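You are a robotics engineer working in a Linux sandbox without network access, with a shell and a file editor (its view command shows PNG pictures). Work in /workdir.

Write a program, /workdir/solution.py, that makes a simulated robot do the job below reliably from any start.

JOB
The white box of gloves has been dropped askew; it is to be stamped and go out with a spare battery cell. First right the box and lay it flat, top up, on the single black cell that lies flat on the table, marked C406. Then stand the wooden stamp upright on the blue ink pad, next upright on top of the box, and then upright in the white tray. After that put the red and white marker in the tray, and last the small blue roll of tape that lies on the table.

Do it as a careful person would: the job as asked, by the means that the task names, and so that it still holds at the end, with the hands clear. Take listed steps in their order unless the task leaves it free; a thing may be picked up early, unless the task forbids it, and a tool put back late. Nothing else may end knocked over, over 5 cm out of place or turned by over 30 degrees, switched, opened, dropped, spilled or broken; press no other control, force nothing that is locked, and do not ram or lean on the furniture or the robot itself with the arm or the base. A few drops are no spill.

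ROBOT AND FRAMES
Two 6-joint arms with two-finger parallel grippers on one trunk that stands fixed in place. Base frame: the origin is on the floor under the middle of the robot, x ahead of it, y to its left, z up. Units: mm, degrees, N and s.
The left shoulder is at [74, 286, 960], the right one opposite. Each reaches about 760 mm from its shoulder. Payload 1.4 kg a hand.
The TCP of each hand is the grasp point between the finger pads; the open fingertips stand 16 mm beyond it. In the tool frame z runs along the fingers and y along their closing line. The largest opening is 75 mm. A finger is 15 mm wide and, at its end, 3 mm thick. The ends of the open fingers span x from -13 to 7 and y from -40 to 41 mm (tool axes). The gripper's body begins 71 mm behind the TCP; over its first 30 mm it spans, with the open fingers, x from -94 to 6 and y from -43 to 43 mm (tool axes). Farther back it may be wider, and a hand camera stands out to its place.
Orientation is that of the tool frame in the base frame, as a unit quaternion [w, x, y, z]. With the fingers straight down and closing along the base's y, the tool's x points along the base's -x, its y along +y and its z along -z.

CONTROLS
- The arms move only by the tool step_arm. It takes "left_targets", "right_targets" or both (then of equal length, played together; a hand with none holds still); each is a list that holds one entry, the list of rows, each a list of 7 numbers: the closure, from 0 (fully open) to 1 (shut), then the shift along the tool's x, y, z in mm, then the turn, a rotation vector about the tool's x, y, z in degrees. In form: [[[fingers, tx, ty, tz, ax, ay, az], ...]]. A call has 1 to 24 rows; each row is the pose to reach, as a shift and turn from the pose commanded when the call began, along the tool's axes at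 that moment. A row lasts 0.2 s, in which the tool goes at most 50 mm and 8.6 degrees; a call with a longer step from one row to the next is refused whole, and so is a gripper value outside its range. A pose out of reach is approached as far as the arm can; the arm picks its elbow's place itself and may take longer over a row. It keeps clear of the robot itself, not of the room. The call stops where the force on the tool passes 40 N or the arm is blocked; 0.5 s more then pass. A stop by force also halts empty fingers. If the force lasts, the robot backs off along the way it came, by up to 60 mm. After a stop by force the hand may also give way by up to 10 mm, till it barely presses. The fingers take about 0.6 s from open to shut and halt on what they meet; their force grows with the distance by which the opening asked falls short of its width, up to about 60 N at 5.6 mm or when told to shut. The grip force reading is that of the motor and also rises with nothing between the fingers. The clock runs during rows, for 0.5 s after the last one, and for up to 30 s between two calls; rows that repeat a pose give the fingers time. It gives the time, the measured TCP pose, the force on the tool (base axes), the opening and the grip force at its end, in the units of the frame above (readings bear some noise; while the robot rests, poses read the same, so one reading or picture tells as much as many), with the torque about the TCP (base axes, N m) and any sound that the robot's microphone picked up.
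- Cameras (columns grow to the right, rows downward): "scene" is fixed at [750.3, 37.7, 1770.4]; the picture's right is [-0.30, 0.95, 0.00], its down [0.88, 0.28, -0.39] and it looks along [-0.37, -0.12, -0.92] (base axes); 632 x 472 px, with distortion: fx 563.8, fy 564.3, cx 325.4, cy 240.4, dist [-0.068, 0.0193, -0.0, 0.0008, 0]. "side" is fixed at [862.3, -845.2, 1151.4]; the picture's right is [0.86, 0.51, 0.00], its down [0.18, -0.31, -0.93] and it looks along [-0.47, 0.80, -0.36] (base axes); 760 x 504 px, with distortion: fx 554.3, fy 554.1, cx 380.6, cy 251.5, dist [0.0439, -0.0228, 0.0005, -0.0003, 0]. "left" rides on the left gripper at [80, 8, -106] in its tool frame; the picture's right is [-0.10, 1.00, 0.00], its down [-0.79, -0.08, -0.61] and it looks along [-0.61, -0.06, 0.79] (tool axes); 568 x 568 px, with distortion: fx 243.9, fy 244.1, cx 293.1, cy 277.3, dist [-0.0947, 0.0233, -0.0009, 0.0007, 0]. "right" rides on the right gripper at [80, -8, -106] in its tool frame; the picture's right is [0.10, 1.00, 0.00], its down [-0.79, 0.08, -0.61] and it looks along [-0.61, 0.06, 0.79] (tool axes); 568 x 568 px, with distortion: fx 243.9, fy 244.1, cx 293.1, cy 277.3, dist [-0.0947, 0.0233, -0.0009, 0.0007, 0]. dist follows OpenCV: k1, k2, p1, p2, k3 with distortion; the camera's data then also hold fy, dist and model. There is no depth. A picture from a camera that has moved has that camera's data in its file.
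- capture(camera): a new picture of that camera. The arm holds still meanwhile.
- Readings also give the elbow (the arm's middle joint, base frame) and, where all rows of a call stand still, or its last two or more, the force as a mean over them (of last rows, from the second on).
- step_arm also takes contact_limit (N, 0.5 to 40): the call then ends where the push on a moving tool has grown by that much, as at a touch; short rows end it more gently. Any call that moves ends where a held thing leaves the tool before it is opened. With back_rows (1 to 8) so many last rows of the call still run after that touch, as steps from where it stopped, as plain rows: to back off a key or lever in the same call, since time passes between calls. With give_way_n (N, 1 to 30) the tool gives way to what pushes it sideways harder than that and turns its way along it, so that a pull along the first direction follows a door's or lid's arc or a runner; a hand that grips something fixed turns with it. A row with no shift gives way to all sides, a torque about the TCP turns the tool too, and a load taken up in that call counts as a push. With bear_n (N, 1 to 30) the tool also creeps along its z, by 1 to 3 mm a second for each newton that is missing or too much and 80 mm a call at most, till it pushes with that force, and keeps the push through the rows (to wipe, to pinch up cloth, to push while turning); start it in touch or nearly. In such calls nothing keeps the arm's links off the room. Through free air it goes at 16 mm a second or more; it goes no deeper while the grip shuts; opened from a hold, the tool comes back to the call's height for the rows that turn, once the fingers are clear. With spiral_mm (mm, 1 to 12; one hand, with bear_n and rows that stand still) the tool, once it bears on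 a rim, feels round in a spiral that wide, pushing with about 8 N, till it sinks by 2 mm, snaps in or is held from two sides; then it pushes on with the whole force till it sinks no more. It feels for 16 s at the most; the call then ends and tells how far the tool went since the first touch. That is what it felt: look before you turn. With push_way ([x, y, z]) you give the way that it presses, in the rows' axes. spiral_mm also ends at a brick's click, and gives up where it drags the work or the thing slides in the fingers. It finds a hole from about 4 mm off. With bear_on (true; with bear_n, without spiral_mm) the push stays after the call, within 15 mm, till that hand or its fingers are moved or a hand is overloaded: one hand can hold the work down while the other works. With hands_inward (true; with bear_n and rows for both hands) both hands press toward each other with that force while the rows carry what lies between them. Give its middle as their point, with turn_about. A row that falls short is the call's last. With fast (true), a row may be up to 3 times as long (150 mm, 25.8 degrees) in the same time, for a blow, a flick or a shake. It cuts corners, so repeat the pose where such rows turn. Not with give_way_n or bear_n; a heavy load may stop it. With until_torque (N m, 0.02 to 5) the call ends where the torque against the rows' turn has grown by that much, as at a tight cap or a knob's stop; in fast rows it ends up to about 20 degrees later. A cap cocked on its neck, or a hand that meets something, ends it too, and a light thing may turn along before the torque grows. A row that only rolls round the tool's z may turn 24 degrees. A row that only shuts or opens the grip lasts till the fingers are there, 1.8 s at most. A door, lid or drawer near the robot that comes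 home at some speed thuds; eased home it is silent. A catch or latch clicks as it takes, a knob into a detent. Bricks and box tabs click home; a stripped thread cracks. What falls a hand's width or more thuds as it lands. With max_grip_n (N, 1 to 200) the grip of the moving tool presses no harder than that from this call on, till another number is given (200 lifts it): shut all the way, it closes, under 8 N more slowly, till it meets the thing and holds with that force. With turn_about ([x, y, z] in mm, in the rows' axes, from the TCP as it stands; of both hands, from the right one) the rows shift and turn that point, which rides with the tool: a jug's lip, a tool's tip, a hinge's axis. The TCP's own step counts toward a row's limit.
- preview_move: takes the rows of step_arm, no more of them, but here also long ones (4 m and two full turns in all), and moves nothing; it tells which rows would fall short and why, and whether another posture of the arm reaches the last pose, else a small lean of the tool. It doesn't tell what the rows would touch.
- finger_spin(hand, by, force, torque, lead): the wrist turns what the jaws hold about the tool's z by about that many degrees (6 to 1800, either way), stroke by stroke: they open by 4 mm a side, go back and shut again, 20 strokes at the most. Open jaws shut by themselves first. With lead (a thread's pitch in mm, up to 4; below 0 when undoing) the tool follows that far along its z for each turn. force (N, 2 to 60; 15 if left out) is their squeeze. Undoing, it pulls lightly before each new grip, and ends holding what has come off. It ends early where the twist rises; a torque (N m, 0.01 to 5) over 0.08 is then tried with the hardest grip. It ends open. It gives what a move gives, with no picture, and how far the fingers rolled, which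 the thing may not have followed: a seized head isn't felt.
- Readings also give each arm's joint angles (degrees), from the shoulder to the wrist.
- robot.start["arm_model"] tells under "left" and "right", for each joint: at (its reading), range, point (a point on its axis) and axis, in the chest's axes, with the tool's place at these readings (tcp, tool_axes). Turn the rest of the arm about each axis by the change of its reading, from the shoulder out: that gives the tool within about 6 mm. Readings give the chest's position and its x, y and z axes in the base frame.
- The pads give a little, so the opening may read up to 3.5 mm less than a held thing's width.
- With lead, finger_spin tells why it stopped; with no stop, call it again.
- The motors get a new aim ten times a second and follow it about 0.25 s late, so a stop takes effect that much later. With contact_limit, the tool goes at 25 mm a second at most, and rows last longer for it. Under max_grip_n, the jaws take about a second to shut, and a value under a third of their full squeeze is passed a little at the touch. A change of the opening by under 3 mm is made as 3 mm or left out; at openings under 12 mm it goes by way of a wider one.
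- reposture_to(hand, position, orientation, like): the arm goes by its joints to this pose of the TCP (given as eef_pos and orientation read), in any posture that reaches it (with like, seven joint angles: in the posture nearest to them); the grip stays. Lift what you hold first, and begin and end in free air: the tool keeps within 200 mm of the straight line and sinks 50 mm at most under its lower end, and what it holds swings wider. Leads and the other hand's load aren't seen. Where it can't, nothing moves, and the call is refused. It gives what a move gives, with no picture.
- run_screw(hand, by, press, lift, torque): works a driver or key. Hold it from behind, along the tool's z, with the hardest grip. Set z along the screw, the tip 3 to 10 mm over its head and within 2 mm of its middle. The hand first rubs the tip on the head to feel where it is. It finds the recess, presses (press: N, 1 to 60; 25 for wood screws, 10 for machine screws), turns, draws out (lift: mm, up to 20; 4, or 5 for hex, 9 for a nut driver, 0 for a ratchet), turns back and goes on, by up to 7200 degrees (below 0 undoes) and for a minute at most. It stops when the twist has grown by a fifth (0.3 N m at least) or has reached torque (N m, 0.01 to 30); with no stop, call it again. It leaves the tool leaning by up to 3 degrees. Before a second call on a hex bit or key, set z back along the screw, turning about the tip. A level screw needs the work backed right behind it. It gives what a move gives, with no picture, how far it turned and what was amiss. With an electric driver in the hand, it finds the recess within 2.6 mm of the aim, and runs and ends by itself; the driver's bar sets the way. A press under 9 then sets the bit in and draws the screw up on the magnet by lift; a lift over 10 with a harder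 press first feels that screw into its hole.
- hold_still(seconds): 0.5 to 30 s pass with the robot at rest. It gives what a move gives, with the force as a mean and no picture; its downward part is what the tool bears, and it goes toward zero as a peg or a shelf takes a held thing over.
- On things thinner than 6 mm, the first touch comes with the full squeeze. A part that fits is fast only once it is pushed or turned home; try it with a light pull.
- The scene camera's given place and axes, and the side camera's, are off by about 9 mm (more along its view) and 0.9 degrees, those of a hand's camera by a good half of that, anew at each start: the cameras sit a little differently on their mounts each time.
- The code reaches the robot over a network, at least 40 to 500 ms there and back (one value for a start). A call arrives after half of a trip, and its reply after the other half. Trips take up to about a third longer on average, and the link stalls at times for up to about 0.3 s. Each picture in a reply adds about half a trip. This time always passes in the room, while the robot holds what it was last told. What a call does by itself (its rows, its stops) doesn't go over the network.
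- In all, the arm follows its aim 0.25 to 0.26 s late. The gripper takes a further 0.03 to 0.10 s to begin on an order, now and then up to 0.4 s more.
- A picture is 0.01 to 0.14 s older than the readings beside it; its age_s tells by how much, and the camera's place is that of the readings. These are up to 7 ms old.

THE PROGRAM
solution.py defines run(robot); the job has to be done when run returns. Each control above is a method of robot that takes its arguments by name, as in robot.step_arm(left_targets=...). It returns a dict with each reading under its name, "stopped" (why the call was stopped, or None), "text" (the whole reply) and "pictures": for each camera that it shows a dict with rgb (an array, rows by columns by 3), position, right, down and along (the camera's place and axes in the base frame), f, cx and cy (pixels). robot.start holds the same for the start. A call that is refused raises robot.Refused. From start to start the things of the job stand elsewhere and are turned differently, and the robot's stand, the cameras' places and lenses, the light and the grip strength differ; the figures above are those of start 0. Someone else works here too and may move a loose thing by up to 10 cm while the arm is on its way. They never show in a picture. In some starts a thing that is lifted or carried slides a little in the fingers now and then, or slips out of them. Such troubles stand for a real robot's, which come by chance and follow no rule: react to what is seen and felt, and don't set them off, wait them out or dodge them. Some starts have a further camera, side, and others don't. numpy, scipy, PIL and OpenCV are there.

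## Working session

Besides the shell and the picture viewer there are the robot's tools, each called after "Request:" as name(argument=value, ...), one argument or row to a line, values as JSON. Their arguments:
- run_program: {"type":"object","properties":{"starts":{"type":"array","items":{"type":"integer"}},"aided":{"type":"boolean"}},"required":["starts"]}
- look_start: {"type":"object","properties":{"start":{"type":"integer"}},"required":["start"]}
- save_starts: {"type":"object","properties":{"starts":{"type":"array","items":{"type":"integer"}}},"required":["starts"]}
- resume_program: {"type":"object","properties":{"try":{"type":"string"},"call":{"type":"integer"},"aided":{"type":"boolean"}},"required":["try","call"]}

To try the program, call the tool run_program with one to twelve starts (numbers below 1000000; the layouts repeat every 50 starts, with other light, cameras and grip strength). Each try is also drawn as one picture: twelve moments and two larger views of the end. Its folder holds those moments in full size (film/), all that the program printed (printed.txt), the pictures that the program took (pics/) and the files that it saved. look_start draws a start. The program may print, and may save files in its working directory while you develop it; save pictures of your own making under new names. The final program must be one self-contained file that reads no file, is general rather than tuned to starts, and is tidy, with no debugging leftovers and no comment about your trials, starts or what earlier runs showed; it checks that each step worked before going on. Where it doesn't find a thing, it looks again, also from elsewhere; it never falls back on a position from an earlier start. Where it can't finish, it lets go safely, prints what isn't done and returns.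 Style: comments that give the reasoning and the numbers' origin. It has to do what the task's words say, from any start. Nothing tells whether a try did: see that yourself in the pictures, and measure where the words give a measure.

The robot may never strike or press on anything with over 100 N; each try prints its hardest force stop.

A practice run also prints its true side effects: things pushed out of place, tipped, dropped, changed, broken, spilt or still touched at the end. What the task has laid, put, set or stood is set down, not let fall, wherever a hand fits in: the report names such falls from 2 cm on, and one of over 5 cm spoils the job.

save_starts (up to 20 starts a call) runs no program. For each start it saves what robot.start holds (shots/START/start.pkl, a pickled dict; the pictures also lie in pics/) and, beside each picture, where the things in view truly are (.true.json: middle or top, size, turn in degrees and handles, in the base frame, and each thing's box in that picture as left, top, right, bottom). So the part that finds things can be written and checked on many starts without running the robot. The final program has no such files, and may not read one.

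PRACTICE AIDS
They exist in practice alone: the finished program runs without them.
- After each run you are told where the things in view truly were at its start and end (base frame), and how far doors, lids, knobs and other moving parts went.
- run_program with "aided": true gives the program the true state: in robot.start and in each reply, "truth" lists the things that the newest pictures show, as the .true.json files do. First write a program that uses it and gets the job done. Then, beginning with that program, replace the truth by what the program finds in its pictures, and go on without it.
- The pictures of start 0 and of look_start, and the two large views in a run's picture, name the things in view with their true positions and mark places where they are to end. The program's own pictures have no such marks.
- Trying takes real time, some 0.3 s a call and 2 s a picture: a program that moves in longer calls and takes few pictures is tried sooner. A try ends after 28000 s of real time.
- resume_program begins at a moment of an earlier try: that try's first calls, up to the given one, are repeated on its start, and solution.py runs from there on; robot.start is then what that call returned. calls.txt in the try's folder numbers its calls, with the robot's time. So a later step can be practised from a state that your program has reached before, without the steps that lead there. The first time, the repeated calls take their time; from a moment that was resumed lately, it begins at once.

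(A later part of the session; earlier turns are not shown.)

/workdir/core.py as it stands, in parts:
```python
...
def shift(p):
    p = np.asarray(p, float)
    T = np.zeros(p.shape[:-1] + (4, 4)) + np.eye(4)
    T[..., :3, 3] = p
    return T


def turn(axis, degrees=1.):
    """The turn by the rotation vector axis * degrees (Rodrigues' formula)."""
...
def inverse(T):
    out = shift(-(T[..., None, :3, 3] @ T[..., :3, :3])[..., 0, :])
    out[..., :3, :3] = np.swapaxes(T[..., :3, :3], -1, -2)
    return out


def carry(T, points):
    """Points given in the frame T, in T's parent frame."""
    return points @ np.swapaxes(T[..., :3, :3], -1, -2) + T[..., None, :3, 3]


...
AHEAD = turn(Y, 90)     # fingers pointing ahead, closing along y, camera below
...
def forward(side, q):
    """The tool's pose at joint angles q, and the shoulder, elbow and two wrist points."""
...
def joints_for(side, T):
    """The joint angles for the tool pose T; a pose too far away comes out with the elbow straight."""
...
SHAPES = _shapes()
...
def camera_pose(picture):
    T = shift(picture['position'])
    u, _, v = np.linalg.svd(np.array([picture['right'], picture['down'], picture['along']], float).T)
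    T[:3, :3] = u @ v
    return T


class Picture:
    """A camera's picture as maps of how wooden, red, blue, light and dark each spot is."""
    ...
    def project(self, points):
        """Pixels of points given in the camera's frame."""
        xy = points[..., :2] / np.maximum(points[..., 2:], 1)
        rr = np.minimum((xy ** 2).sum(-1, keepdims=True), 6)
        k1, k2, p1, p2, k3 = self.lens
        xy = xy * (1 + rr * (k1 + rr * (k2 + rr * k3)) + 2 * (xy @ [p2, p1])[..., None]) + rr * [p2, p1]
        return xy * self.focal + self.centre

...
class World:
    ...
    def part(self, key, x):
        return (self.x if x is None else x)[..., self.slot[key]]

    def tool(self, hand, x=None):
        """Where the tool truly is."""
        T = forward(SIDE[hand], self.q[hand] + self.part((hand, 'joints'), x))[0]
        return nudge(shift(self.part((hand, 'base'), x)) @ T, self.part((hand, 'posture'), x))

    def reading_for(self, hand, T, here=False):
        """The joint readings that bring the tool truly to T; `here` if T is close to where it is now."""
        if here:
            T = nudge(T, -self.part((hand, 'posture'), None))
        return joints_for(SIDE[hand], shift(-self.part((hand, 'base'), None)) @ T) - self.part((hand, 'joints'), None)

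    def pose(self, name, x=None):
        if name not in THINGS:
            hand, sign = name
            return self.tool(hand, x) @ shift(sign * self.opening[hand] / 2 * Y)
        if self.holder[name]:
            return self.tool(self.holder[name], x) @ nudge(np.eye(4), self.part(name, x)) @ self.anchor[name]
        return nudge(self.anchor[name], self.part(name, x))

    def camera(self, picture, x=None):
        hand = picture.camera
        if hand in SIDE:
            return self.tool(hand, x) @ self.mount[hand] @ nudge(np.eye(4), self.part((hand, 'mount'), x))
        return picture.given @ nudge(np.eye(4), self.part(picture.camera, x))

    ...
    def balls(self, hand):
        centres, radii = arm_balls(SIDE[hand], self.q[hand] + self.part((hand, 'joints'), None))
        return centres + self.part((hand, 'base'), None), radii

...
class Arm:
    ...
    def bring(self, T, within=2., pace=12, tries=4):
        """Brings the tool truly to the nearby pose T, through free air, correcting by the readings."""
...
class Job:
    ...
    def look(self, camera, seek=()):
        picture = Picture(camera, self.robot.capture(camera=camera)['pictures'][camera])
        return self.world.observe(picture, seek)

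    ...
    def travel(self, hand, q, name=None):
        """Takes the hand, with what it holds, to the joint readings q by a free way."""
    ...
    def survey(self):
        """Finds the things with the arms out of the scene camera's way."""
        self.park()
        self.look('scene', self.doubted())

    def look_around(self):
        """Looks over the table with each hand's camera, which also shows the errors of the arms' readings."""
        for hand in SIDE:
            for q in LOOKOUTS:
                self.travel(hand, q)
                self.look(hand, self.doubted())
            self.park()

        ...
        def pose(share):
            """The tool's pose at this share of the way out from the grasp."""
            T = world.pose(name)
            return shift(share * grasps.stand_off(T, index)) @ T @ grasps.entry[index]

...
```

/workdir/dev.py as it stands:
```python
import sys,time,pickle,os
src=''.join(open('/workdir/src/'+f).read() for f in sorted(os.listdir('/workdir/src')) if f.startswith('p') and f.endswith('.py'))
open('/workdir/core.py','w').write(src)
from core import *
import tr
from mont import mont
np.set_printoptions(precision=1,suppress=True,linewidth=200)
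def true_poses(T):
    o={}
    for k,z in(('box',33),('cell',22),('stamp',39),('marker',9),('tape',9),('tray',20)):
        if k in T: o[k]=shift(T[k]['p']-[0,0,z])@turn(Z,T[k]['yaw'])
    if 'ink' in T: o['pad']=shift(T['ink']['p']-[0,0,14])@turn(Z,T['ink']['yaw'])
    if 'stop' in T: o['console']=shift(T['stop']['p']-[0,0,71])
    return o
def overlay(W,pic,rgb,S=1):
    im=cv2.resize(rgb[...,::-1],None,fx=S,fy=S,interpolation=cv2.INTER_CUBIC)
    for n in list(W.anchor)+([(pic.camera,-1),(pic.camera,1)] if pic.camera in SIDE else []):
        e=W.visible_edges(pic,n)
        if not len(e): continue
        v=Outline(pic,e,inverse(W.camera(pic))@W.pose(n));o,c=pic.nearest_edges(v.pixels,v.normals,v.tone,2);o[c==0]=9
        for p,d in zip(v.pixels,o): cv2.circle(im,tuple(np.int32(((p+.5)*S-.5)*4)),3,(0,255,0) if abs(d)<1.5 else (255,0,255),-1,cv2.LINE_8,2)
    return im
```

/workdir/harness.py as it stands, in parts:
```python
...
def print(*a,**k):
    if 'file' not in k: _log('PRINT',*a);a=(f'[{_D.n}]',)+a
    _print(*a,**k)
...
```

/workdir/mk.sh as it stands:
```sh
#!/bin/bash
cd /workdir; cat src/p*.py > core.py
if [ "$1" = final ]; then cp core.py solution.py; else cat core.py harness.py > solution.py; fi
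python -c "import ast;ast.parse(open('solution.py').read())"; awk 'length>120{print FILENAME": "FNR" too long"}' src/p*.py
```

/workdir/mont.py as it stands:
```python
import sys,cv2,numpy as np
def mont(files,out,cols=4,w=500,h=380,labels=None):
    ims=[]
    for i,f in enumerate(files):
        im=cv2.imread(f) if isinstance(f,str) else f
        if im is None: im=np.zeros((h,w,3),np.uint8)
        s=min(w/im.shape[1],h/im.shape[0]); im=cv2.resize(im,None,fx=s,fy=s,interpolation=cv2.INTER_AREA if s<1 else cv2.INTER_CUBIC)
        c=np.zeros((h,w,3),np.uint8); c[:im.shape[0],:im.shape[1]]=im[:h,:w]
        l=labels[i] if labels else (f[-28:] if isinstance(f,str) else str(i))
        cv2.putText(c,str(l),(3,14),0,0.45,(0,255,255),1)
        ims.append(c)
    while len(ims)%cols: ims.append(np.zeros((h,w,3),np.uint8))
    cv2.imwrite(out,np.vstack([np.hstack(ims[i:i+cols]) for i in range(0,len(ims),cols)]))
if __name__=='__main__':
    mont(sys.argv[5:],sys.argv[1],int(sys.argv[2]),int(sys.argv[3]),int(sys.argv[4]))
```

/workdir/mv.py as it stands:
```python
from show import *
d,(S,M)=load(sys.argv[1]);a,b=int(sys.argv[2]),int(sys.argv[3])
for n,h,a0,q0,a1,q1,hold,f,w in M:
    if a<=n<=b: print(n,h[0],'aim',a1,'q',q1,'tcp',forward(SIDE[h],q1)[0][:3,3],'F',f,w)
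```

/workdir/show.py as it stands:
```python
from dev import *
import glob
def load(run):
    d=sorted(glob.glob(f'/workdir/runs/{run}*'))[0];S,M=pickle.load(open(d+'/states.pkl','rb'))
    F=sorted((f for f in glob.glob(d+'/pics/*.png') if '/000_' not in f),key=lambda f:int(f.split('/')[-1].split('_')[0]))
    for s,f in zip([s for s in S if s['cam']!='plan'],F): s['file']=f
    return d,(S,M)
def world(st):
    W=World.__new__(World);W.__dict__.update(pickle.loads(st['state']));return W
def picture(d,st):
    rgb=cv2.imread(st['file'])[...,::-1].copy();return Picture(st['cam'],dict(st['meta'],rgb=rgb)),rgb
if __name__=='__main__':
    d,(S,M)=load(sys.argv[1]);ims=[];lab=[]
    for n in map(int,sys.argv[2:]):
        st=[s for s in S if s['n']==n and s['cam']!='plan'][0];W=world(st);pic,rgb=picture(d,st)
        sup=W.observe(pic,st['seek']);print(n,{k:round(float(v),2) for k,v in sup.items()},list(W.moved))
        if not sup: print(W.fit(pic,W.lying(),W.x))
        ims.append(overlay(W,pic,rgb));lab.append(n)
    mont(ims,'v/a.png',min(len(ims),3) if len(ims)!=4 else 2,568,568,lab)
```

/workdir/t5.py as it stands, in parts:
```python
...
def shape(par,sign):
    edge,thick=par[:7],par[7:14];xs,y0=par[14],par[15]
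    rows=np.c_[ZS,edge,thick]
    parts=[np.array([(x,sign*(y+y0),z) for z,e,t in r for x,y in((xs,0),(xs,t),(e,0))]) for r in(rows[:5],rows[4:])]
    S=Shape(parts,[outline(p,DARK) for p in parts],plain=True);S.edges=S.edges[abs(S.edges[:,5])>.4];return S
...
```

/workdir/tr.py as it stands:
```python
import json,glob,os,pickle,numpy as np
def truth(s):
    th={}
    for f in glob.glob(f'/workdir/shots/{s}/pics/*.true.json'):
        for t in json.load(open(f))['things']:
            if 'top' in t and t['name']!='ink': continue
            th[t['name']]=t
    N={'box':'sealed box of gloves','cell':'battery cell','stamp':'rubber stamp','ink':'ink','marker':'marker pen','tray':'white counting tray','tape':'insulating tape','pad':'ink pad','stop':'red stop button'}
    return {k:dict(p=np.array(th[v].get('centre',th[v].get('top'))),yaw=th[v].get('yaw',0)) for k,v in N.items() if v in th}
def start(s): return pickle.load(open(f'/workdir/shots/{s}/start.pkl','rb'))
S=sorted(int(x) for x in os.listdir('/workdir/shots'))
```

View /workdir/v/a.png

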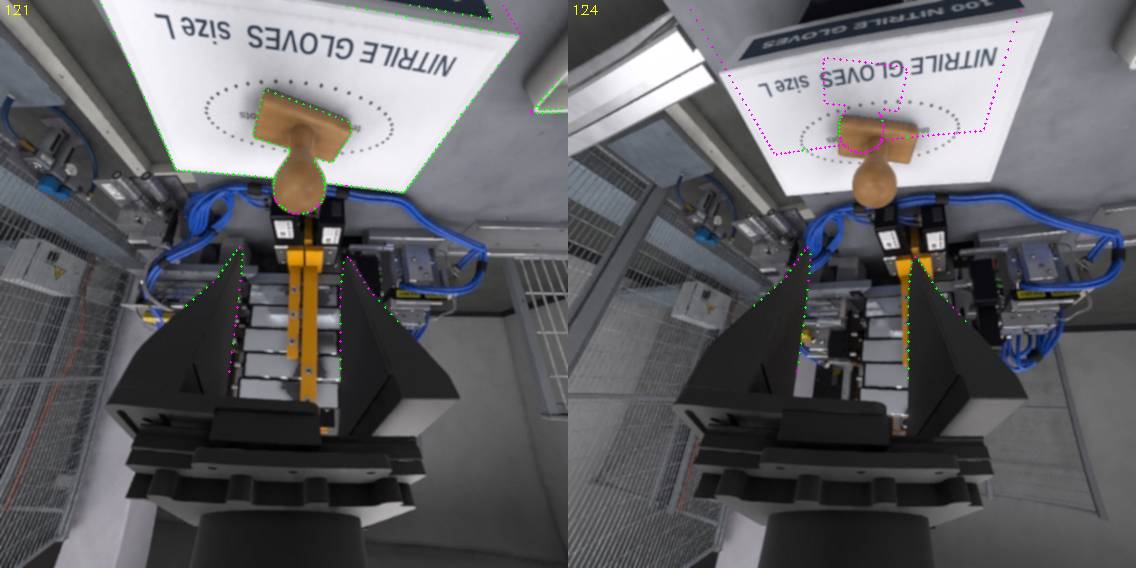

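```bash
cd /workdir && export OMP_NUM_THREADS=1 OPENBLAS_NUM_THREADS=1; python - <<'E'
from show import *
d,(S,M)=load('013_start17')
for n in (121,124):
    st=[s for s in S if s['n']==n and s['cam']!='plan'][0];W=world(st)
    print(n,st['file'],{k:v for k,v in st['meta'].items()})
    T=camera_pose(st['meta'])@inverse(W.mount['right']);print(joints_for(1,T),T[:3,3],W.q['right'],W.part(('right','joints'),None))
print([s['meta'].get('age_s') for s in S if s['cam']!='plan'])
E
ls runs/013_start17/pics | tail -5; ls runs/013_start17/film; sed -n 1,12p runs/013_start17/calls.txt
```

```text
121 /workdir/runs/013_start17/pics/148_right.png {'position': array([ 481.7, -316.5, 1001.7]), 'right': array([0.1, 1. , 0. ]), 'down': array([ 0.3, -0. ,  1. ]), 'along': array([ 1. , -0.1, -0.3]), 'f': 243.9, 'cx': 293.1, 'cy': 277.3, 'fy': 244.1, 'dist': array([-0.1,  0. , -0. ,  0. ,  0. ]), 'model': 'radial', 'age_s': 0.039}
[-3.2 41.7 56.5 46.9 91.   7.5] [ 607.6 -327.9  959.8] [-3.2 41.4 56.9 46.7 91.1  7.4] [ 0.6  0.6 -0.2  3.1  1.6 -2.5]
124 /workdir/runs/013_start17/pics/151_right.png {'position': array([ 490.8, -283. , 1054.3]), 'right': array([0.3, 0.9, 0. ]), 'down': array([ 0.3, -0.1,  0.9]), 'along': array([ 0.9, -0.3, -0.3]), 'f': 243.9, 'cx': 293.1, 'cy': 277.3, 'fy': 244.1, 'dist': array([-0.1,  0. , -0. ,  0. ,  0. ]), 'model': 'radial', 'age_s': 0.018}
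[-1.6 51.2 26.9 68.9 98.8 21.7] [ 609.6 -324.1 1010.3] [-1.5 50.5 28.5 68.1 98.9 21.6] [ 0.6  0.6 -0.3  3.1  1.6 -2.5]
[0.092, 0.018, 0.041, 0.025, 0.036, 0.046, 0.044, 0.022, 0.027, 0.044, 0.044, 0.028, 0.039, 0.099, 0.036, 0.047, 0.025, 0.05, 0.026, 0.038, 0.047, 0.048, 0.047, 0.031, 0.027, 0.044, 0.035, 0.043, 0.035, 0.026, 0.028, 0.049, 0.042, 0.032, 0.026, 0.019, 0.041, 0.03, 0.039, 0.018]
144_right.png
148_right.json
148_right.png
151_right.json
151_right.png
00_0s.png
01_18s.png
02_40s.png
03_59s.png
04_78s.png
05_96s.png
06_106s.png
07_127s.png
08_153s.png
09_173s.png
10_203s.png
11_229s.png
1 4.7 s step_arm
2 10.1 s step_arm
3 10.2 s capture
4 18.2 s step_arm
5 18.3 s capture
6 21.9 s step_arm
7 22.0 s capture
8 25.3 s step_arm
9 25.4 s capture
10 31.4 s step_arm
11 32.4 s step_arm
12 36.3 s step_arm
```

```bash
cd /workdir && cat > solution.py <<'E'
def run(robot):
    def sh(r): print(r['t'],r['right_eef_pos'],r['right_joint angles'],r['right_ft_force'],r['right_moment'])
    sh(robot.start)
    for i in range(4):
        r=robot.capture(camera='right');print(r['pictures']['right']['position'],r['pictures']['right']['age_s'])
        sh(robot.hold_still(seconds=.5+i*.13))
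    robot.capture(camera='side')
E
```

```text
(no output)
```

Request:
resume_program(
  try="013_start17",
  call=123,
  aided=true,
)

```text
start 17: the program ran to its end; ended at 228 s after 9 calls; force stops 0; side effects: none; picture: runs/014_start17/film.png
truly, at the start (base frame, mm): sealed box of gloves middle [549.0, -26.0, 793.0], turned -83.0 degrees; battery cell middle [611.0, -322.0, 742.0], turned -151.0 degrees; rubber stamp middle [417.0, -135.0, 759.0], turned 20.0 degrees; ink top [348.0, -299.0, 734.0], turned -170.0 degrees; marker pen middle [373.0, 57.0, 729.0], turned -117.0 degrees; white counting tray middle [570.0, -7.0, 740.0], turned -90.0 degrees; insulating tape middle [474.0, 249.0, 729.0], turned -50.0 degrees; ink pad middle [354.0, -335.0, 728.0], turned -170.0 degrees
truly, at the end (base frame, mm): sealed box of gloves middle [604.0, -322.0, 798.0], turned -99.0 degrees; battery cell middle [611.0, -322.0, 742.0], turned -151.0 degrees; rubber stamp middle [604.0, -322.0, 870.0], turned 67.0 degrees; ink top [348.0, -299.0, 734.0], turned -170.0 degrees; white counting tray top [570.0, -6.0, 723.0], turned -90.0 degrees; marker pen middle [373.0, 57.0, 729.0], turned -117.0 degrees; white counting tray middle [570.0, -6.0, 740.0], turned -90.0 degrees; insulating tape middle [474.0, 249.0, 729.0], turned -50.0 degrees; tall yellow clamp middle [911.0, -311.0, 919.0], slid to 0.0 (shut 0.0, open 20.0); short yellow clamp middle [909.0, -342.0, 855.0], slid to 0.0 (shut 0.0, open 20.0); ink pad middle [354.0, -335.0, 728.0], turned -170.0 degrees; battery cell middle [1009.0, -340.0, 987.0], turned -89.0 degrees; battery cell middle [1009.0, -348.0, 1032.0], turned -91.0 degrees; battery cell middle [1010.0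, -348.0, 942.0], turned -89.0 degrees; battery cell middle [1009.0, -339.0, 897.0], turned -91.0 degrees; near black pusher middle [1003.0, -216.0, 929.0], slid to 0.0 (shut 0.0, open 20.0)
truly, parts that move: side clamp switch turns from 0 (shut) to 90 (open) degrees: 0 at the start, 0 to 0 on the way, 0 at the end; blue reset button slides from 0 (shut) to 4 (open) mm: -0 at the start, -0 to -0 on the way, -0 at the end; console power switch turns from 0 (shut) to 90 (open) degrees: 90 at the start, 90 to 90 on the way, 90 at the end; red stop button slides from 0 (shut) to 8 (open) mm: 0 at the start, 0 to 0 on the way, 0 at the end; rear clamp switch turns from 0 (shut) to 90 (open) degrees: 0 at the start, 0 to 0 on the way, 0 at the end; front clamp switch turns from 0 (shut) to 90 (open) degrees: 0 at the start, 0 to 0 on the way, 0 at the end; tall yellow clamp slides from 0 (shut) to 20 (open) mm: 0 at the start, 0 to 0 on the way, 0 at the end; short yellow clamp slides from 0 (shut) to 20 (open) mm: 0 at the start, 0 to 0 on the way, 0 at the end
222.5 [609.0, -324.5, 1009.1] [-1.6, 50.9, 0.0, 27.7, 68.6, 98.8, 21.6] [-13.5, 0.0, -5.3] [0.01, -0.09, 0.08]
[ 490.7 -283.  1054.6] 0.042
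223.7 [607.8, -324.5, 1007.1] [-1.6, 51.3, 0.0, 27.2, 69.2, 98.8, 21.6] [-10.9, -0.5, -4.3] [-0.02, -0.1, 0.04]
[ 490.3 -283.2 1052.6] 0.035
225.0 [607.8, -324.4, 1007.1] [-1.6, 51.3, 0.0, 27.2, 69.2, 98.8, 21.6] [-9.4, 0.2, -3.3] [-0.01, -0.09, 0.05]
[ 490.3 -283.1 1052.6] 0.051
226.5 [607.9, -324.4, 1007.2] [-1.5, 51.3, 0.0, 27.1, 69.2, 98.8, 21.6] [-10.0, -0.9, -3.6] [0.04, -0.11, 0.01]
[ 490.4 -283.1 1052.6] 0.023
228.2 [607.9, -324.3, 1007.2] [-1.5, 51.4, 0.0, 27.1, 69.2, 98.8, 21.6] [-9.1, 0.3, -3.8] [0.04, -0.08, 0.05]
```

```bash
cd /workdir && ls runs/014_start17/pics; python - <<'E'
import cv2,glob,numpy as np
F=sorted(glob.glob('runs/014_start17/pics/*right.png'))+sorted(glob.glob('runs/014_start17/pics/*side.png'))[-1:]
ims=[cv2.imread(f) for f in F[-5:]]
out=np.vstack([np.hstack([cv2.resize(i,(380,380)) for i in ims[:4]]),np.pad(cv2.resize(ims[-1],None,fx=1.3,fy=1.3),((0,0),(0,1520-int(round(ims[-1].shape[1]*1.3))),(0,0)))])
cv2.imwrite('v/a.png',out)
E
```

```text
152_right.json
152_right.png
154_right.json
154_right.png
156_right.json
156_right.png
158_right.json
158_right.png
161_side.json
161_side.png
```

View /workdir/v/a.png

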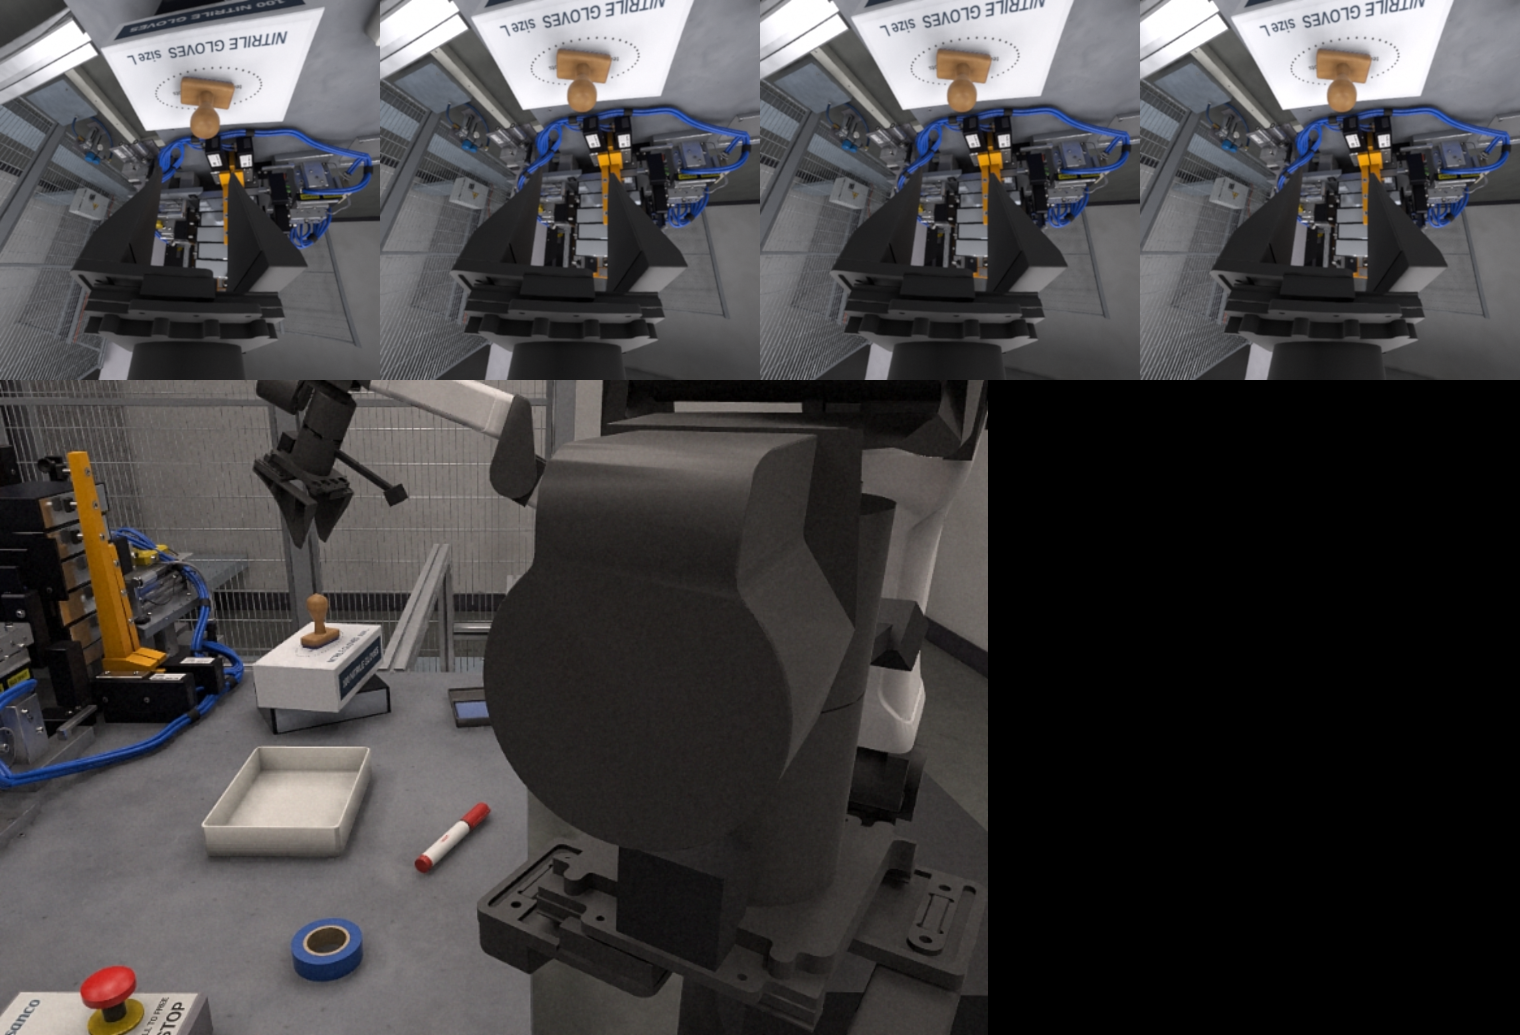

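```bash
cd /workdir && cat core.py > solution.py && cat >> solution.py <<'E'
np.set_printoptions(precision=1, suppress=True, linewidth=200)
def run(robot):
    aim=[forward(1,np.array([-3.4,40.6,56.3,47.1,90.8,7.3]))[0]]
    def go(q,rows,rep):
        a=joints_for(1,aim[0]);P=forward(1,np.vstack([np.linspace(a,q,rows+1)]+[q]*rep))[0]
        st=inverse(aim[0])@P;t=Rotation.from_matrix(st[:,:3,:3]).as_rotvec(degrees=True)
        r=robot.step_arm(right_targets=[np.c_[np.full(len(P),.25),st[:,:3,3],t].tolist()]);aim[0]=P[-1]
        print('move',rows,rep,r['t'],r['right_joint angles'],r['right_ft_force'],r['stopped'],list(r.get('pictures',{})))
        for i in range(5):
            c=robot.capture(camera='right');p=c['pictures']['right'];rgb=p['rgb'].astype(float)[:260]
            m=(rgb[...,0]>1.25*rgb[...,1])&(rgb[...,1]>1.25*rgb[...,2])&(rgb[...,2]>45)
            v,u=np.nonzero(m);print('   ',c.get('t'),p['position'],p['age_s'],np.median(u),np.median(v))
    A=np.array([-3.4,40.6,56.3,47.1,90.8,7.3]);B=np.array([-1.5,52.2,27.2,69.5,99.2,21.8]);C=np.array([-1.5,42,45,59.5,99.2,21.8])
    go(B,3,1);go(A,3,1);go(B,8,1);go(A,8,1);go(C,3,1);go(A,3,1);go(B,3,4)
E
```

```text
(no output)
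```

Request:
resume_program(
  try="013_start17",
  call=122,
  aided=true,
)

```text
start 17: the program ran to its end; ended at 239 s after 42 calls; force stops 0; side effects: none; picture: runs/015_start17/film.png
truly, at the start (base frame, mm): sealed box of gloves middle [549.0, -26.0, 793.0], turned -83.0 degrees; battery cell middle [611.0, -322.0, 742.0], turned -151.0 degrees; rubber stamp middle [417.0, -135.0, 759.0], turned 20.0 degrees; ink top [348.0, -299.0, 734.0], turned -170.0 degrees; marker pen middle [373.0, 57.0, 729.0], turned -117.0 degrees; white counting tray middle [570.0, -7.0, 740.0], turned -90.0 degrees; insulating tape middle [474.0, 249.0, 729.0], turned -50.0 degrees; ink pad middle [354.0, -335.0, 728.0], turned -170.0 degrees
truly, at the end (base frame, mm): sealed box of gloves middle [604.0, -322.0, 798.0], turned -99.0 degrees; battery cell middle [611.0, -322.0, 742.0], turned -151.0 degrees; rubber stamp middle [604.0, -322.0, 870.0], turned 67.0 degrees; ink top [348.0, -299.0, 734.0], turned -170.0 degrees; white counting tray top [570.0, -6.0, 723.0], turned -90.0 degrees; marker pen middle [373.0, 57.0, 729.0], turned -117.0 degrees; white counting tray middle [570.0, -6.0, 740.0], turned -90.0 degrees; insulating tape middle [474.0, 249.0, 729.0], turned -50.0 degrees; tall yellow clamp middle [911.0, -311.0, 919.0], slid to 0.0 (shut 0.0, open 20.0); short yellow clamp middle [909.0, -342.0, 855.0], slid to 0.0 (shut 0.0, open 20.0); ink pad middle [354.0, -335.0, 728.0], turned -170.0 degrees; battery cell middle [1009.0, -340.0, 987.0], turned -89.0 degrees; battery cell middle [1009.0, -348.0, 1032.0], turned -91.0 degrees; battery cell middle [1010.0, -348.0, 942.0], turned -89.0 degrees; battery cell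 middle [1009.0, -339.0, 897.0], turned -91.0 degrees; near black pusher middle [1003.0, -216.0, 929.0], slid to 0.0 (shut 0.0, open 20.0)
truly, parts that move: side clamp switch turns from 0 (shut) to 90 (open) degrees: 0 at the start, 0 to 0 on the way, 0 at the end; blue reset button slides from 0 (shut) to 4 (open) mm: -0 at the start, -0 to -0 on the way, -0 at the end; console power switch turns from 0 (shut) to 90 (open) degrees: 90 at the start, 90 to 90 on the way, 90 at the end; red stop button slides from 0 (shut) to 8 (open) mm: 0 at the start, 0 to 0 on the way, 0 at the end; rear clamp switch turns from 0 (shut) to 90 (open) degrees: 0 at the start, 0 to 0 on the way, 0 at the end; front clamp switch turns from 0 (shut) to 90 (open) degrees: 0 at the start, 0 to 0 on the way, 0 at the end; tall yellow clamp slides from 0 (shut) to 20 (open) mm: 0 at the start, 0 to 0 on the way, 0 at the end; short yellow clamp slides from 0 (shut) to 20 (open) mm: 0 at the start, 0 to 0 on the way, 0 at the end
move 3 1 222.4 [-1.5, 50.7, 0.0, 29.1, 68.0, 98.9, 21.4] [-11.5, 0.4, -5.2] None []
    None [ 488.9 -283.1 1049.7] 0.048 307.0 152.0
    None [ 488.5 -283.1 1049.9] 0.041 307.0 147.0
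    None [ 488.5 -283.1 1050. ] 0.048 306.0 140.0
    None [ 488.5 -283.1 1050. ] 0.02 305.0 132.0
    None [ 488.5 -283.1 1049.9] 0.05 305.0 127.0
move 3 1 224.7 [-3.1, 42.3, 0.0, 55.2, 48.1, 91.0, 7.5] [13.6, 0.7, 3.0] None []
    None [ 482.4 -315.6 1002.6] 0.032 298.0 82.0
    None [ 482.7 -315.6 1002.6] 0.028 298.0 92.0
    None [ 484.5 -315.3 1004.8] 0.034 298.0 96.0
    None [ 483.9 -315.6 1003.6] 0.031 298.0 106.0
    None [ 483.4 -315.5 1002.8] 0.037 298.0 121.0
move 8 1 228.1 [-1.7, 51.2, 0.0, 28.2, 68.7, 98.8, 21.2] [-11.7, -0.4, -3.6] None []
    None [ 489.8 -284.5 1049.6] 0.049 305.0 117.0
    None [ 489.7 -284.6 1049.4] 0.022 305.0 113.0
    None [ 489.7 -284.6 1049.5] 0.018 305.0 114.0
    None [ 489.7 -284.6 1049.5] 0.048 305.0 114.0
    None [ 489.7 -284.5 1049.5] 0.031 305.0 113.0
move 8 1 231.3 [-3.1, 41.1, 0.0, 56.6, 47.0, 91.0, 7.5] [10.6, 0.9, 1.7] None []
    None [ 481.2 -315.6 1004.6] 0.02 298.0 139.0
    None [ 481.2 -315.6 1004.5] 0.049 299.0 139.0
    None [ 481.2 -315.6 1004.5] 0.022 298.0 138.0
    None [ 481.2 -315.6 1004.5] 0.018 298.0 138.0
    None [ 481.2 -315.6 1004.5] 0.025 298.0 138.0
move 3 1 233.6 [-1.8, 40.9, 0.0, 45.8, 58.6, 98.7, 21.1] [-7.1, -0.6, -2.3] None []
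    None [ 477.1 -285.2 1052.1] 0.04 306.0 103.0
    None [ 477.1 -285.2 1052.1] 0.036 306.0 103.0
    None [ 477.1 -285.2 1052.1] 0.042 306.0 103.0
    None [ 477.1 -285.2 1052.1] 0.039 306.0 103.0
    None [ 477.1 -285.2 1052.1] 0.035 306.0 103.0
move 3 1 235.9 [-3.3, 41.1, 0.0, 56.2, 47.4, 90.8, 7.4] [7.4, -0.8, 1.4] None []
    None [ 480.9 -317.3 1007. ] 0.05 301.0 135.0
    None [ 480.9 -317.4 1006.9] 0.046 301.0 135.0
    None [ 480.9 -317.4 1006.9] 0.019 301.0 135.0
    None [ 480.9 -317.4 1006.9] 0.026 301.0 136.0
    None [ 480.9 -317.4 1006.9] 0.022 301.0 135.0
move 3 4 238.7 [-1.7, 51.9, 0.0, 27.7, 69.4, 98.8, 21.4] [-8.7, -0.3, -3.9] None []
    None [ 489.4 -284.5 1046. ] 0.035 308.0 143.0
    None [ 489.5 -284.5 1046.2] 0.042 308.0 137.0
    None [ 489.5 -284.5 1046.3] 0.038 307.0 130.0
    None [ 489.7 -284.5 1047. ] 0.044 306.0 123.0
    None [ 490.  -284.7 1047.8] 0.051 305.0 119.0
```

```bash
cd /workdir && export OMP_NUM_THREADS=1 OPENBLAS_NUM_THREADS=1; ./mk.sh; python mv.py 013_start14 20 33; python - <<'E'
from show import *
d,(S,M)=load('013_start14')
st=[s for s in S if s['n']==29][0];W=world(st)
P=W.pose('stamp');print(P[:3,3])
for n,h,a0,q0,a1,q1,hold,f,w in M:
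    if 22<n<29:
        W.q[h]=q1;c,r=W.balls(h);loc=carry(inverse(P),c)
        g=np.min([(s.planes[:,:3]@loc.T+s.planes[:,3:]).max(0) for s in SHAPES['stamp'].solids],0)-r
        k=np.argsort(g)[:4];print(n,k,g[k],c[k[0]], carry(inverse(W.tool(h)),carry(P,np.array([[0,0,70.]]))))
E
ls runs/013_start14/film; python - <<'E'
import cv2,glob,numpy as np
F=sorted(glob.glob('/workdir/runs/013_start14/film/*'))[3:6]
cv2.imwrite('/workdir/v/a.png',np.hstack([cv2.resize(cv2.imread(f)[40:340,60:400],None,fx=1.6,fy=1.6) for f in F]))
E
grep -n "" runs/013_start14/calls.txt | sed -n 22,30p
```

```text
20 r aim [-60.3  19.3  79.6  80.4  89.8  -0.3] q [-60.4  19.3  79.6  80.2  90.   -0.3] tcp [ 216.6 -576.9  989.4] F [0.6, -1.9, 0.3] 75.0
22 r aim [  2.   30.8 107.2 -38.7  22.8 -97.1] q [  2.   30.2 107.1 -38.7  23.6 -96.8] tcp [ 597.5 -146.7 1027. ] F [0.0, 0.0, 1.6] 75.0
23 r aim [  1.5  63.9 105.6 -70.7  22.8 -97.1] q [  1.6  62.2 105.8 -69.5  23.1 -97.3] tcp [ 597.3 -148.6  835. ] F [0.2, 0.8, 2.8] 75.0
25 r aim [  2.4  73.5  98.8 -74.4  24.2 -95.6] q [  2.1  72.1  99.  -74.8  23.8 -95. ] tcp [ 603.3 -145.1  792. ] F [-2.7, -0.5, 4.5] 74.9
26 r aim [  1.9  72.2  99.3 -72.5  23.8 -97.6] q [  1.9  71.7  99.1 -73.6  23.7 -96.6] tcp [ 604.2 -146.8  792.7] F [1.2, -0.2, 0.2] 74.7
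27 r aim [  2.2  73.6  99.3 -72.4  23.9 -96.9] q [  2.1  71.8  99.  -73.6  23.7 -96.5] tcp [ 603.8 -145.4  792.1] F [-1.1, 0.4, 4.2] 74.7
28 r aim [  2.   73.7  99.4 -72.4  23.9 -97. ] q [  2.   71.8  99.  -73.4  23.6 -96.5] tcp [ 604.1 -146.4  792.2] F [-2.3, 0.4, 7.2] 74.7
30 r aim [  4.   73.8  99.9 -73.3  26.  -96.6] q [  3.7  73.4  99.6 -73.9  25.8 -96.6] tcp [ 597.2 -134.4  775.6] F [2.7, 0.7, -1.2] 74.9
31 r aim [  3.5  71.   99.3 -73.   25.2 -96.3] q [  3.5  71.9  99.3 -72.   25.2 -96.8] tcp [ 601.5 -135.2  784.6] F [-0.9, 0.5, -1.9] 75.0
32 r aim [  3.8  72.4  99.7 -75.   25.7 -96. ] q [  3.6  71.9  99.4 -73.7  25.4 -96.7] tcp [ 601.9 -134.1  789.5] F [-1.5, 0.1, 2.0] 75.0
[ 454.1 -198.1  719.9]
23 [ 2  5  1 12] [17.3 34.5 39.7 52. ] [ 487.3 -213.1  815.4] [[-116.    53.8  -82.6]]
25 [2 1 5 0] [ 9.5 10.5 18.9 30.5] [ 493.  -208.7  771.8] [[-119.3   10.7  -91.3]]
26 [2 1 5 0] [10.8 11.6 19.3 31. ] [ 494.1 -210.5  771.8] [[-120.8   10.2  -90.2]]
27 [2 1 5 0] [10.4 11.1 18.9 30.5] [ 493.8 -209.4  771.5] [[-120.1   10.   -91. ]]
28 [2 1 5 0] [10.9 11.6 19.  30.9] [ 494.1 -210.4  771.6] [[-120.8   10.1  -90.2]]
00_0s.png
01_17s.png
02_32s.png
03_52s.png
04_73s.png
05_92s.png
06_106s.png
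07_129s.png
08_150s.png
09_168s.png
10_186s.png
11_206s.png
22:22 64.5 s step_arm
23:23 67.3 s step_arm
24:24 67.5 s capture
25:25 70.4 s step_arm
26:26 71.7 s step_arm
27:27 73.1 s step_arm
28:28 74.4 s step_arm
29:29 74.7 s capture
30:30 77.9 s step_arm
```

View /workdir/v/a.png

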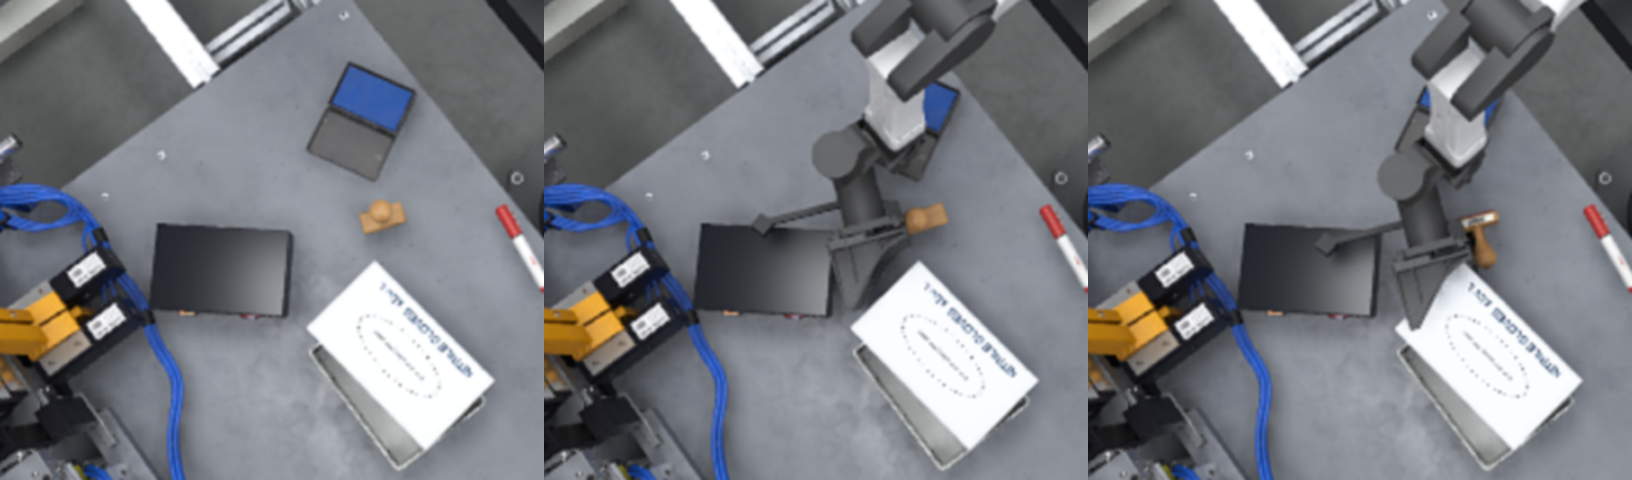

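```bash
cd /workdir && export OMP_NUM_THREADS=1 OPENBLAS_NUM_THREADS=1; cat dev.py; python - <<'E'
from show import *
d,(S,M)=load('013_start14')
st=[s for s in S if s['n']==29][0];W=world(st);sc=S[0]
rgb=cv2.imread(d+'/film/04_73s.png');print(rgb.shape)
pic=Picture('scene',dict(sc['meta'],rgb=rgb[...,::-1]))
W.q['right']=[m for m in M if m[0]==27][0][5]
C=inverse(W.camera(pic));k=5;big=cv2.resize(rgb,None,fx=k,fy=k,interpolation=cv2.INTER_CUBIC)
big=np.clip(big*1.5,0,255).astype('u1')
def px(p): return ((pic.project(carry(C,p))+.5)*k).astype(int)
c,r=W.balls('right')
for p,a,rr in zip(px(c),c,r): cv2.circle(big,tuple(p),int(rr*564/carry(C,a[None])[0,2]*k),(0,255,0),1)
for n in ['stamp','box','cell',('right',1),('right',-1)]:
    for p in px(carry(W.pose(n),SHAPES[n].corners)): cv2.circle(big,tuple(p),2,(255,0,255),-1)
p=px(W.tool('right')[None,:3,3])[0];cv2.imwrite('v/b.png',big[p[1]-600:p[1]+150,p[0]-450:p[0]+450])
E
python show.py 013_start14 24 29
```

```text
import sys,time,pickle,os
src=''.join(open('/workdir/src/'+f).read() for f in sorted(os.listdir('/workdir/src')) if f.startswith('p') and f.endswith('.py'))
open('/workdir/core.py','w').write(src)
from core import *
import tr
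from mont import mont
np.set_printoptions(precision=1,suppress=True,linewidth=200)
def true_poses(T):
    o={}
    for k,z in(('box',33),('cell',22),('stamp',39),('marker',9),('tape',9),('tray',20)):
        if k in T: o[k]=shift(T[k]['p']-[0,0,z])@turn(Z,T[k]['yaw'])
    if 'ink' in T: o['pad']=shift(T['ink']['p']-[0,0,14])@turn(Z,T['ink']['yaw'])
    if 'stop' in T: o['console']=shift(T['stop']['p']-[0,0,71])
    return o
def overlay(W,pic,rgb,S=1):
    im=cv2.resize(rgb[...,::-1],None,fx=S,fy=S,interpolation=cv2.INTER_CUBIC)
    for n in list(W.anchor)+([(pic.camera,-1),(pic.camera,1)] if pic.camera in SIDE else []):
        e=W.visible_edges(pic,n)
        if not len(e): continue
        v=Outline(pic,e,inverse(W.camera(pic))@W.pose(n));o,c=pic.nearest_edges(v.pixels,v.normals,v.tone,2);o[c==0]=9
        for p,d in zip(v.pixels,o): cv2.circle(im,tuple(np.int32(((p+.5)*S-.5)*4)),3,(0,255,0) if abs(d)<1.5 else (255,0,255),-1,cv2.LINE_8,2)
    return im
(400, 640, 3)
24 {'box': 0.91, 'stamp': 0.71, 'cell': 0.97, 'tray': 0.87, 'console': 0.23} []
29 {'box': 0.87, 'stamp': 0.19, 'cell': 0.87, 'tray': 0.75, 'console': 0.66} ['console']
```

View /workdir/v/b.png

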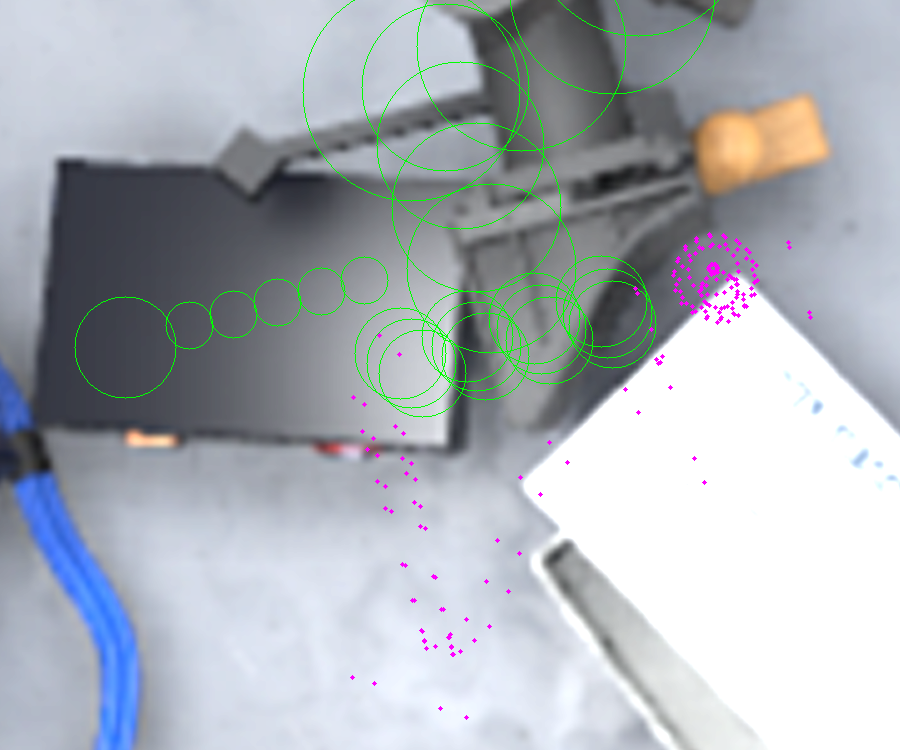

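View /workdir/v/a.png

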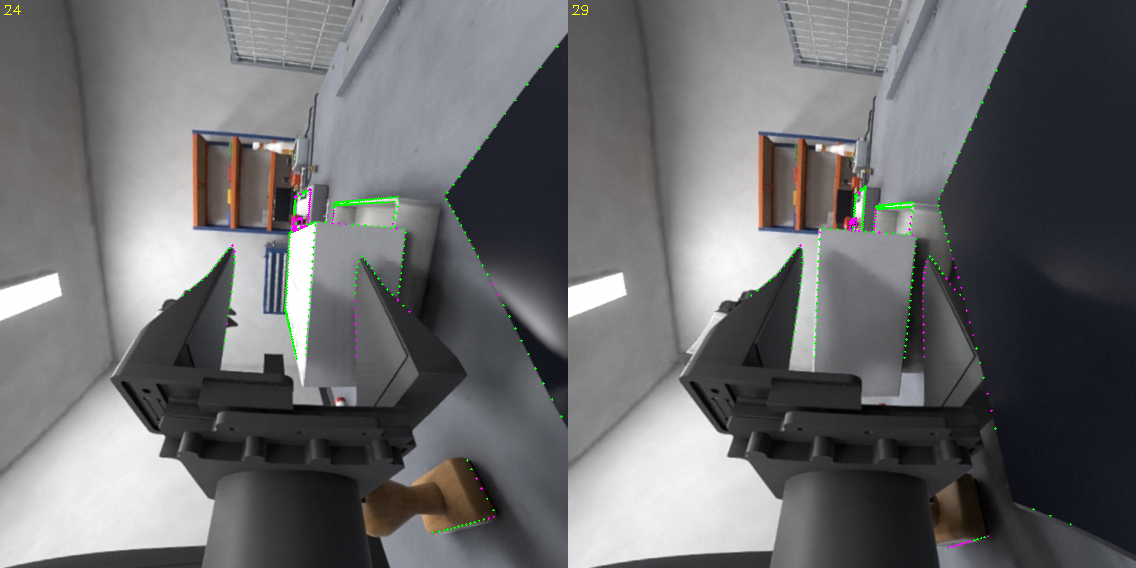

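```bash
cd /workdir && cat core.py harness.py > solution.py && cat >> solution.py <<'E'
def _run(robot):
    job=Job(robot);job.survey();job.look_around();W=job.world
    for roll in (-90,0,90,-45):
        T=shift([680,-80,1250])@turn(Z,20)@turn(Y,-10)@turn(X,roll)@AHEAD
        q=W.reading_for('right',T);print(q)
        job.travel('right',q);job.arms['right'].bring(T);job.look('scene')
    T=shift([520,-60,1100])@turn(Z,45)@turn(X,-90)@AHEAD
    job.travel('right',W.reading_for('right',T))
    job.look('side')
E
```

```text
(no output)
```

Request:
run_program(
  starts=[0],
  aided=true,
)

```text
start 0: the program ran to its end; ended at 104 s after 47 calls; force stops 0; side effects: none; picture: runs/016_start0/film.png
truly, at the start (base frame, mm): sealed box of gloves middle [549.0, -46.0, 793.0], turned -83.0 degrees; battery cell middle [612.0, -326.0, 742.0], turned -161.0 degrees; rubber stamp middle [383.0, -89.0, 759.0], turned 21.0 degrees; ink top [421.0, -192.0, 734.0], turned -175.0 degrees; marker pen middle [358.0, -4.0, 729.0], turned 0.0 degrees; white counting tray middle [570.0, -27.0, 740.0], turned -90.0 degrees; insulating tape middle [376.0, 223.0, 729.0], turned 172.0 degrees; ink pad middle [424.0, -228.0, 728.0], turned -175.0 degrees
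truly, at the end (base frame, mm): sealed box of gloves middle [549.0, -46.0, 793.0], turned -83.0 degrees; battery cell middle [612.0, -326.0, 742.0], turned -161.0 degrees; rubber stamp middle [383.0, -89.0, 759.0], turned 21.0 degrees; ink top [421.0, -192.0, 734.0], turned -175.0 degrees; marker pen middle [358.0, -4.0, 729.0], turned 0.0 degrees; white counting tray middle [570.0, -27.0, 740.0], turned -90.0 degrees; insulating tape middle [376.0, 223.0, 729.0], turned 172.0 degrees; ink pad middle [424.0, -228.0, 728.0], turned -175.0 degrees; console power switch middle [601.0, 591.0, 777.0], turned to 90.0 degrees (shut 0.0, open 90.0); blue reset button middle [601.0, 536.0, 771.0], slid to -0.0 (shut 0.0, open 4.0); side clamp switch middle [601.0, 482.0, 777.0], turned to 0.0 degrees (shut 0.0, open 90.0); front clamp switch middle [601.0, 427.0, 777.0], turned to 0.0 degrees (shut 0.0, open 90.0)
truly, parts that move: console power switch turns from 0 (shut) to 90 (open) degrees: 90 at the start, 90 to 90 on the way, 90 at the end; blue reset button slides from 0 (shut) to 4 (open) mm: -0 at the start, -0 to -0 on the way, -0 at the end; side clamp switch turns from 0 (shut) to 90 (open) degrees: 0 at the start, 0 to 0 on the way, 0 at the end; front clamp switch turns from 0 (shut) to 90 (open) degrees: 0 at the start, 0 to 0 on the way, 0 at the end; red stop button slides from 0 (shut) to 8 (open) mm: 0 at the start, 0 to 0 on the way, 0 at the end; rear clamp switch turns from 0 (shut) to 90 (open) degrees: 0 at the start, 0 to 0 on the way, 0 at the end; tall yellow clamp slides from 0 (shut) to 20 (open) mm: 0 at the start, 0 to 0 on the way, 0 at the end; short yellow clamp slides from 0 (shut) to 20 (open) mm: 0 at the start, 0 to 0 on the way, 0 at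 the end
[19] [ 24.3  35.4  60.9 -18.   95.2 -89.6]
[23] [19.2 35.6 50.5 -7.7 90.2  1.3]
[29] [ 14.1  35.8  60.4 -17.8  85.2  92.2]
[37] [ 22.9  35.3  54.  -10.9  93.8 -44.4]
[47] end t 104 cpu 11
```

```bash
cd /workdir && export OMP_NUM_THREADS=1 OPENBLAS_NUM_THREADS=1; cat > body.py <<'E'
from show import *
d,(S,M)=load('016');ims=[]
for st in [s for s in S if s['cam']=='scene'][1:5]:
    W=world(st);pic,rgb=picture(d,st);C=inverse(W.camera(pic));k=2.6
    big=np.clip(cv2.resize(rgb[...,::-1],None,fx=k,fy=k,interpolation=cv2.INTER_CUBIC)*1.6,0,255).astype('u1')
    def px(p): return ((pic.project(carry(C,p))+.5)*k).astype(int)
    c,r=W.balls('right');raw=big.copy()
    for p,a,rr in zip(px(c),c,r): cv2.circle(big,tuple(p),int(rr*564/carry(C,a[None])[0,2]*k),(0,255,0),1)
    for n in [('right',1),('right',-1)]:
        for p in px(carry(W.pose(n),SHAPES[n].corners)): cv2.circle(big,tuple(p),2,(255,0,255),-1)
    p=px(carry(W.tool('right'),np.array([[-30,0,-110.]])))[0]+400
    ims.append(np.pad(big,((400,400),(400,400),(0,0)))[p[1]-370:p[1]+370,p[0]-370:p[0]+370])
cv2.imwrite('v/a.png',np.vstack([np.hstack(ims[:2]),np.hstack(ims[2:])]))
E
python body.py
```

```text
(no output)
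```

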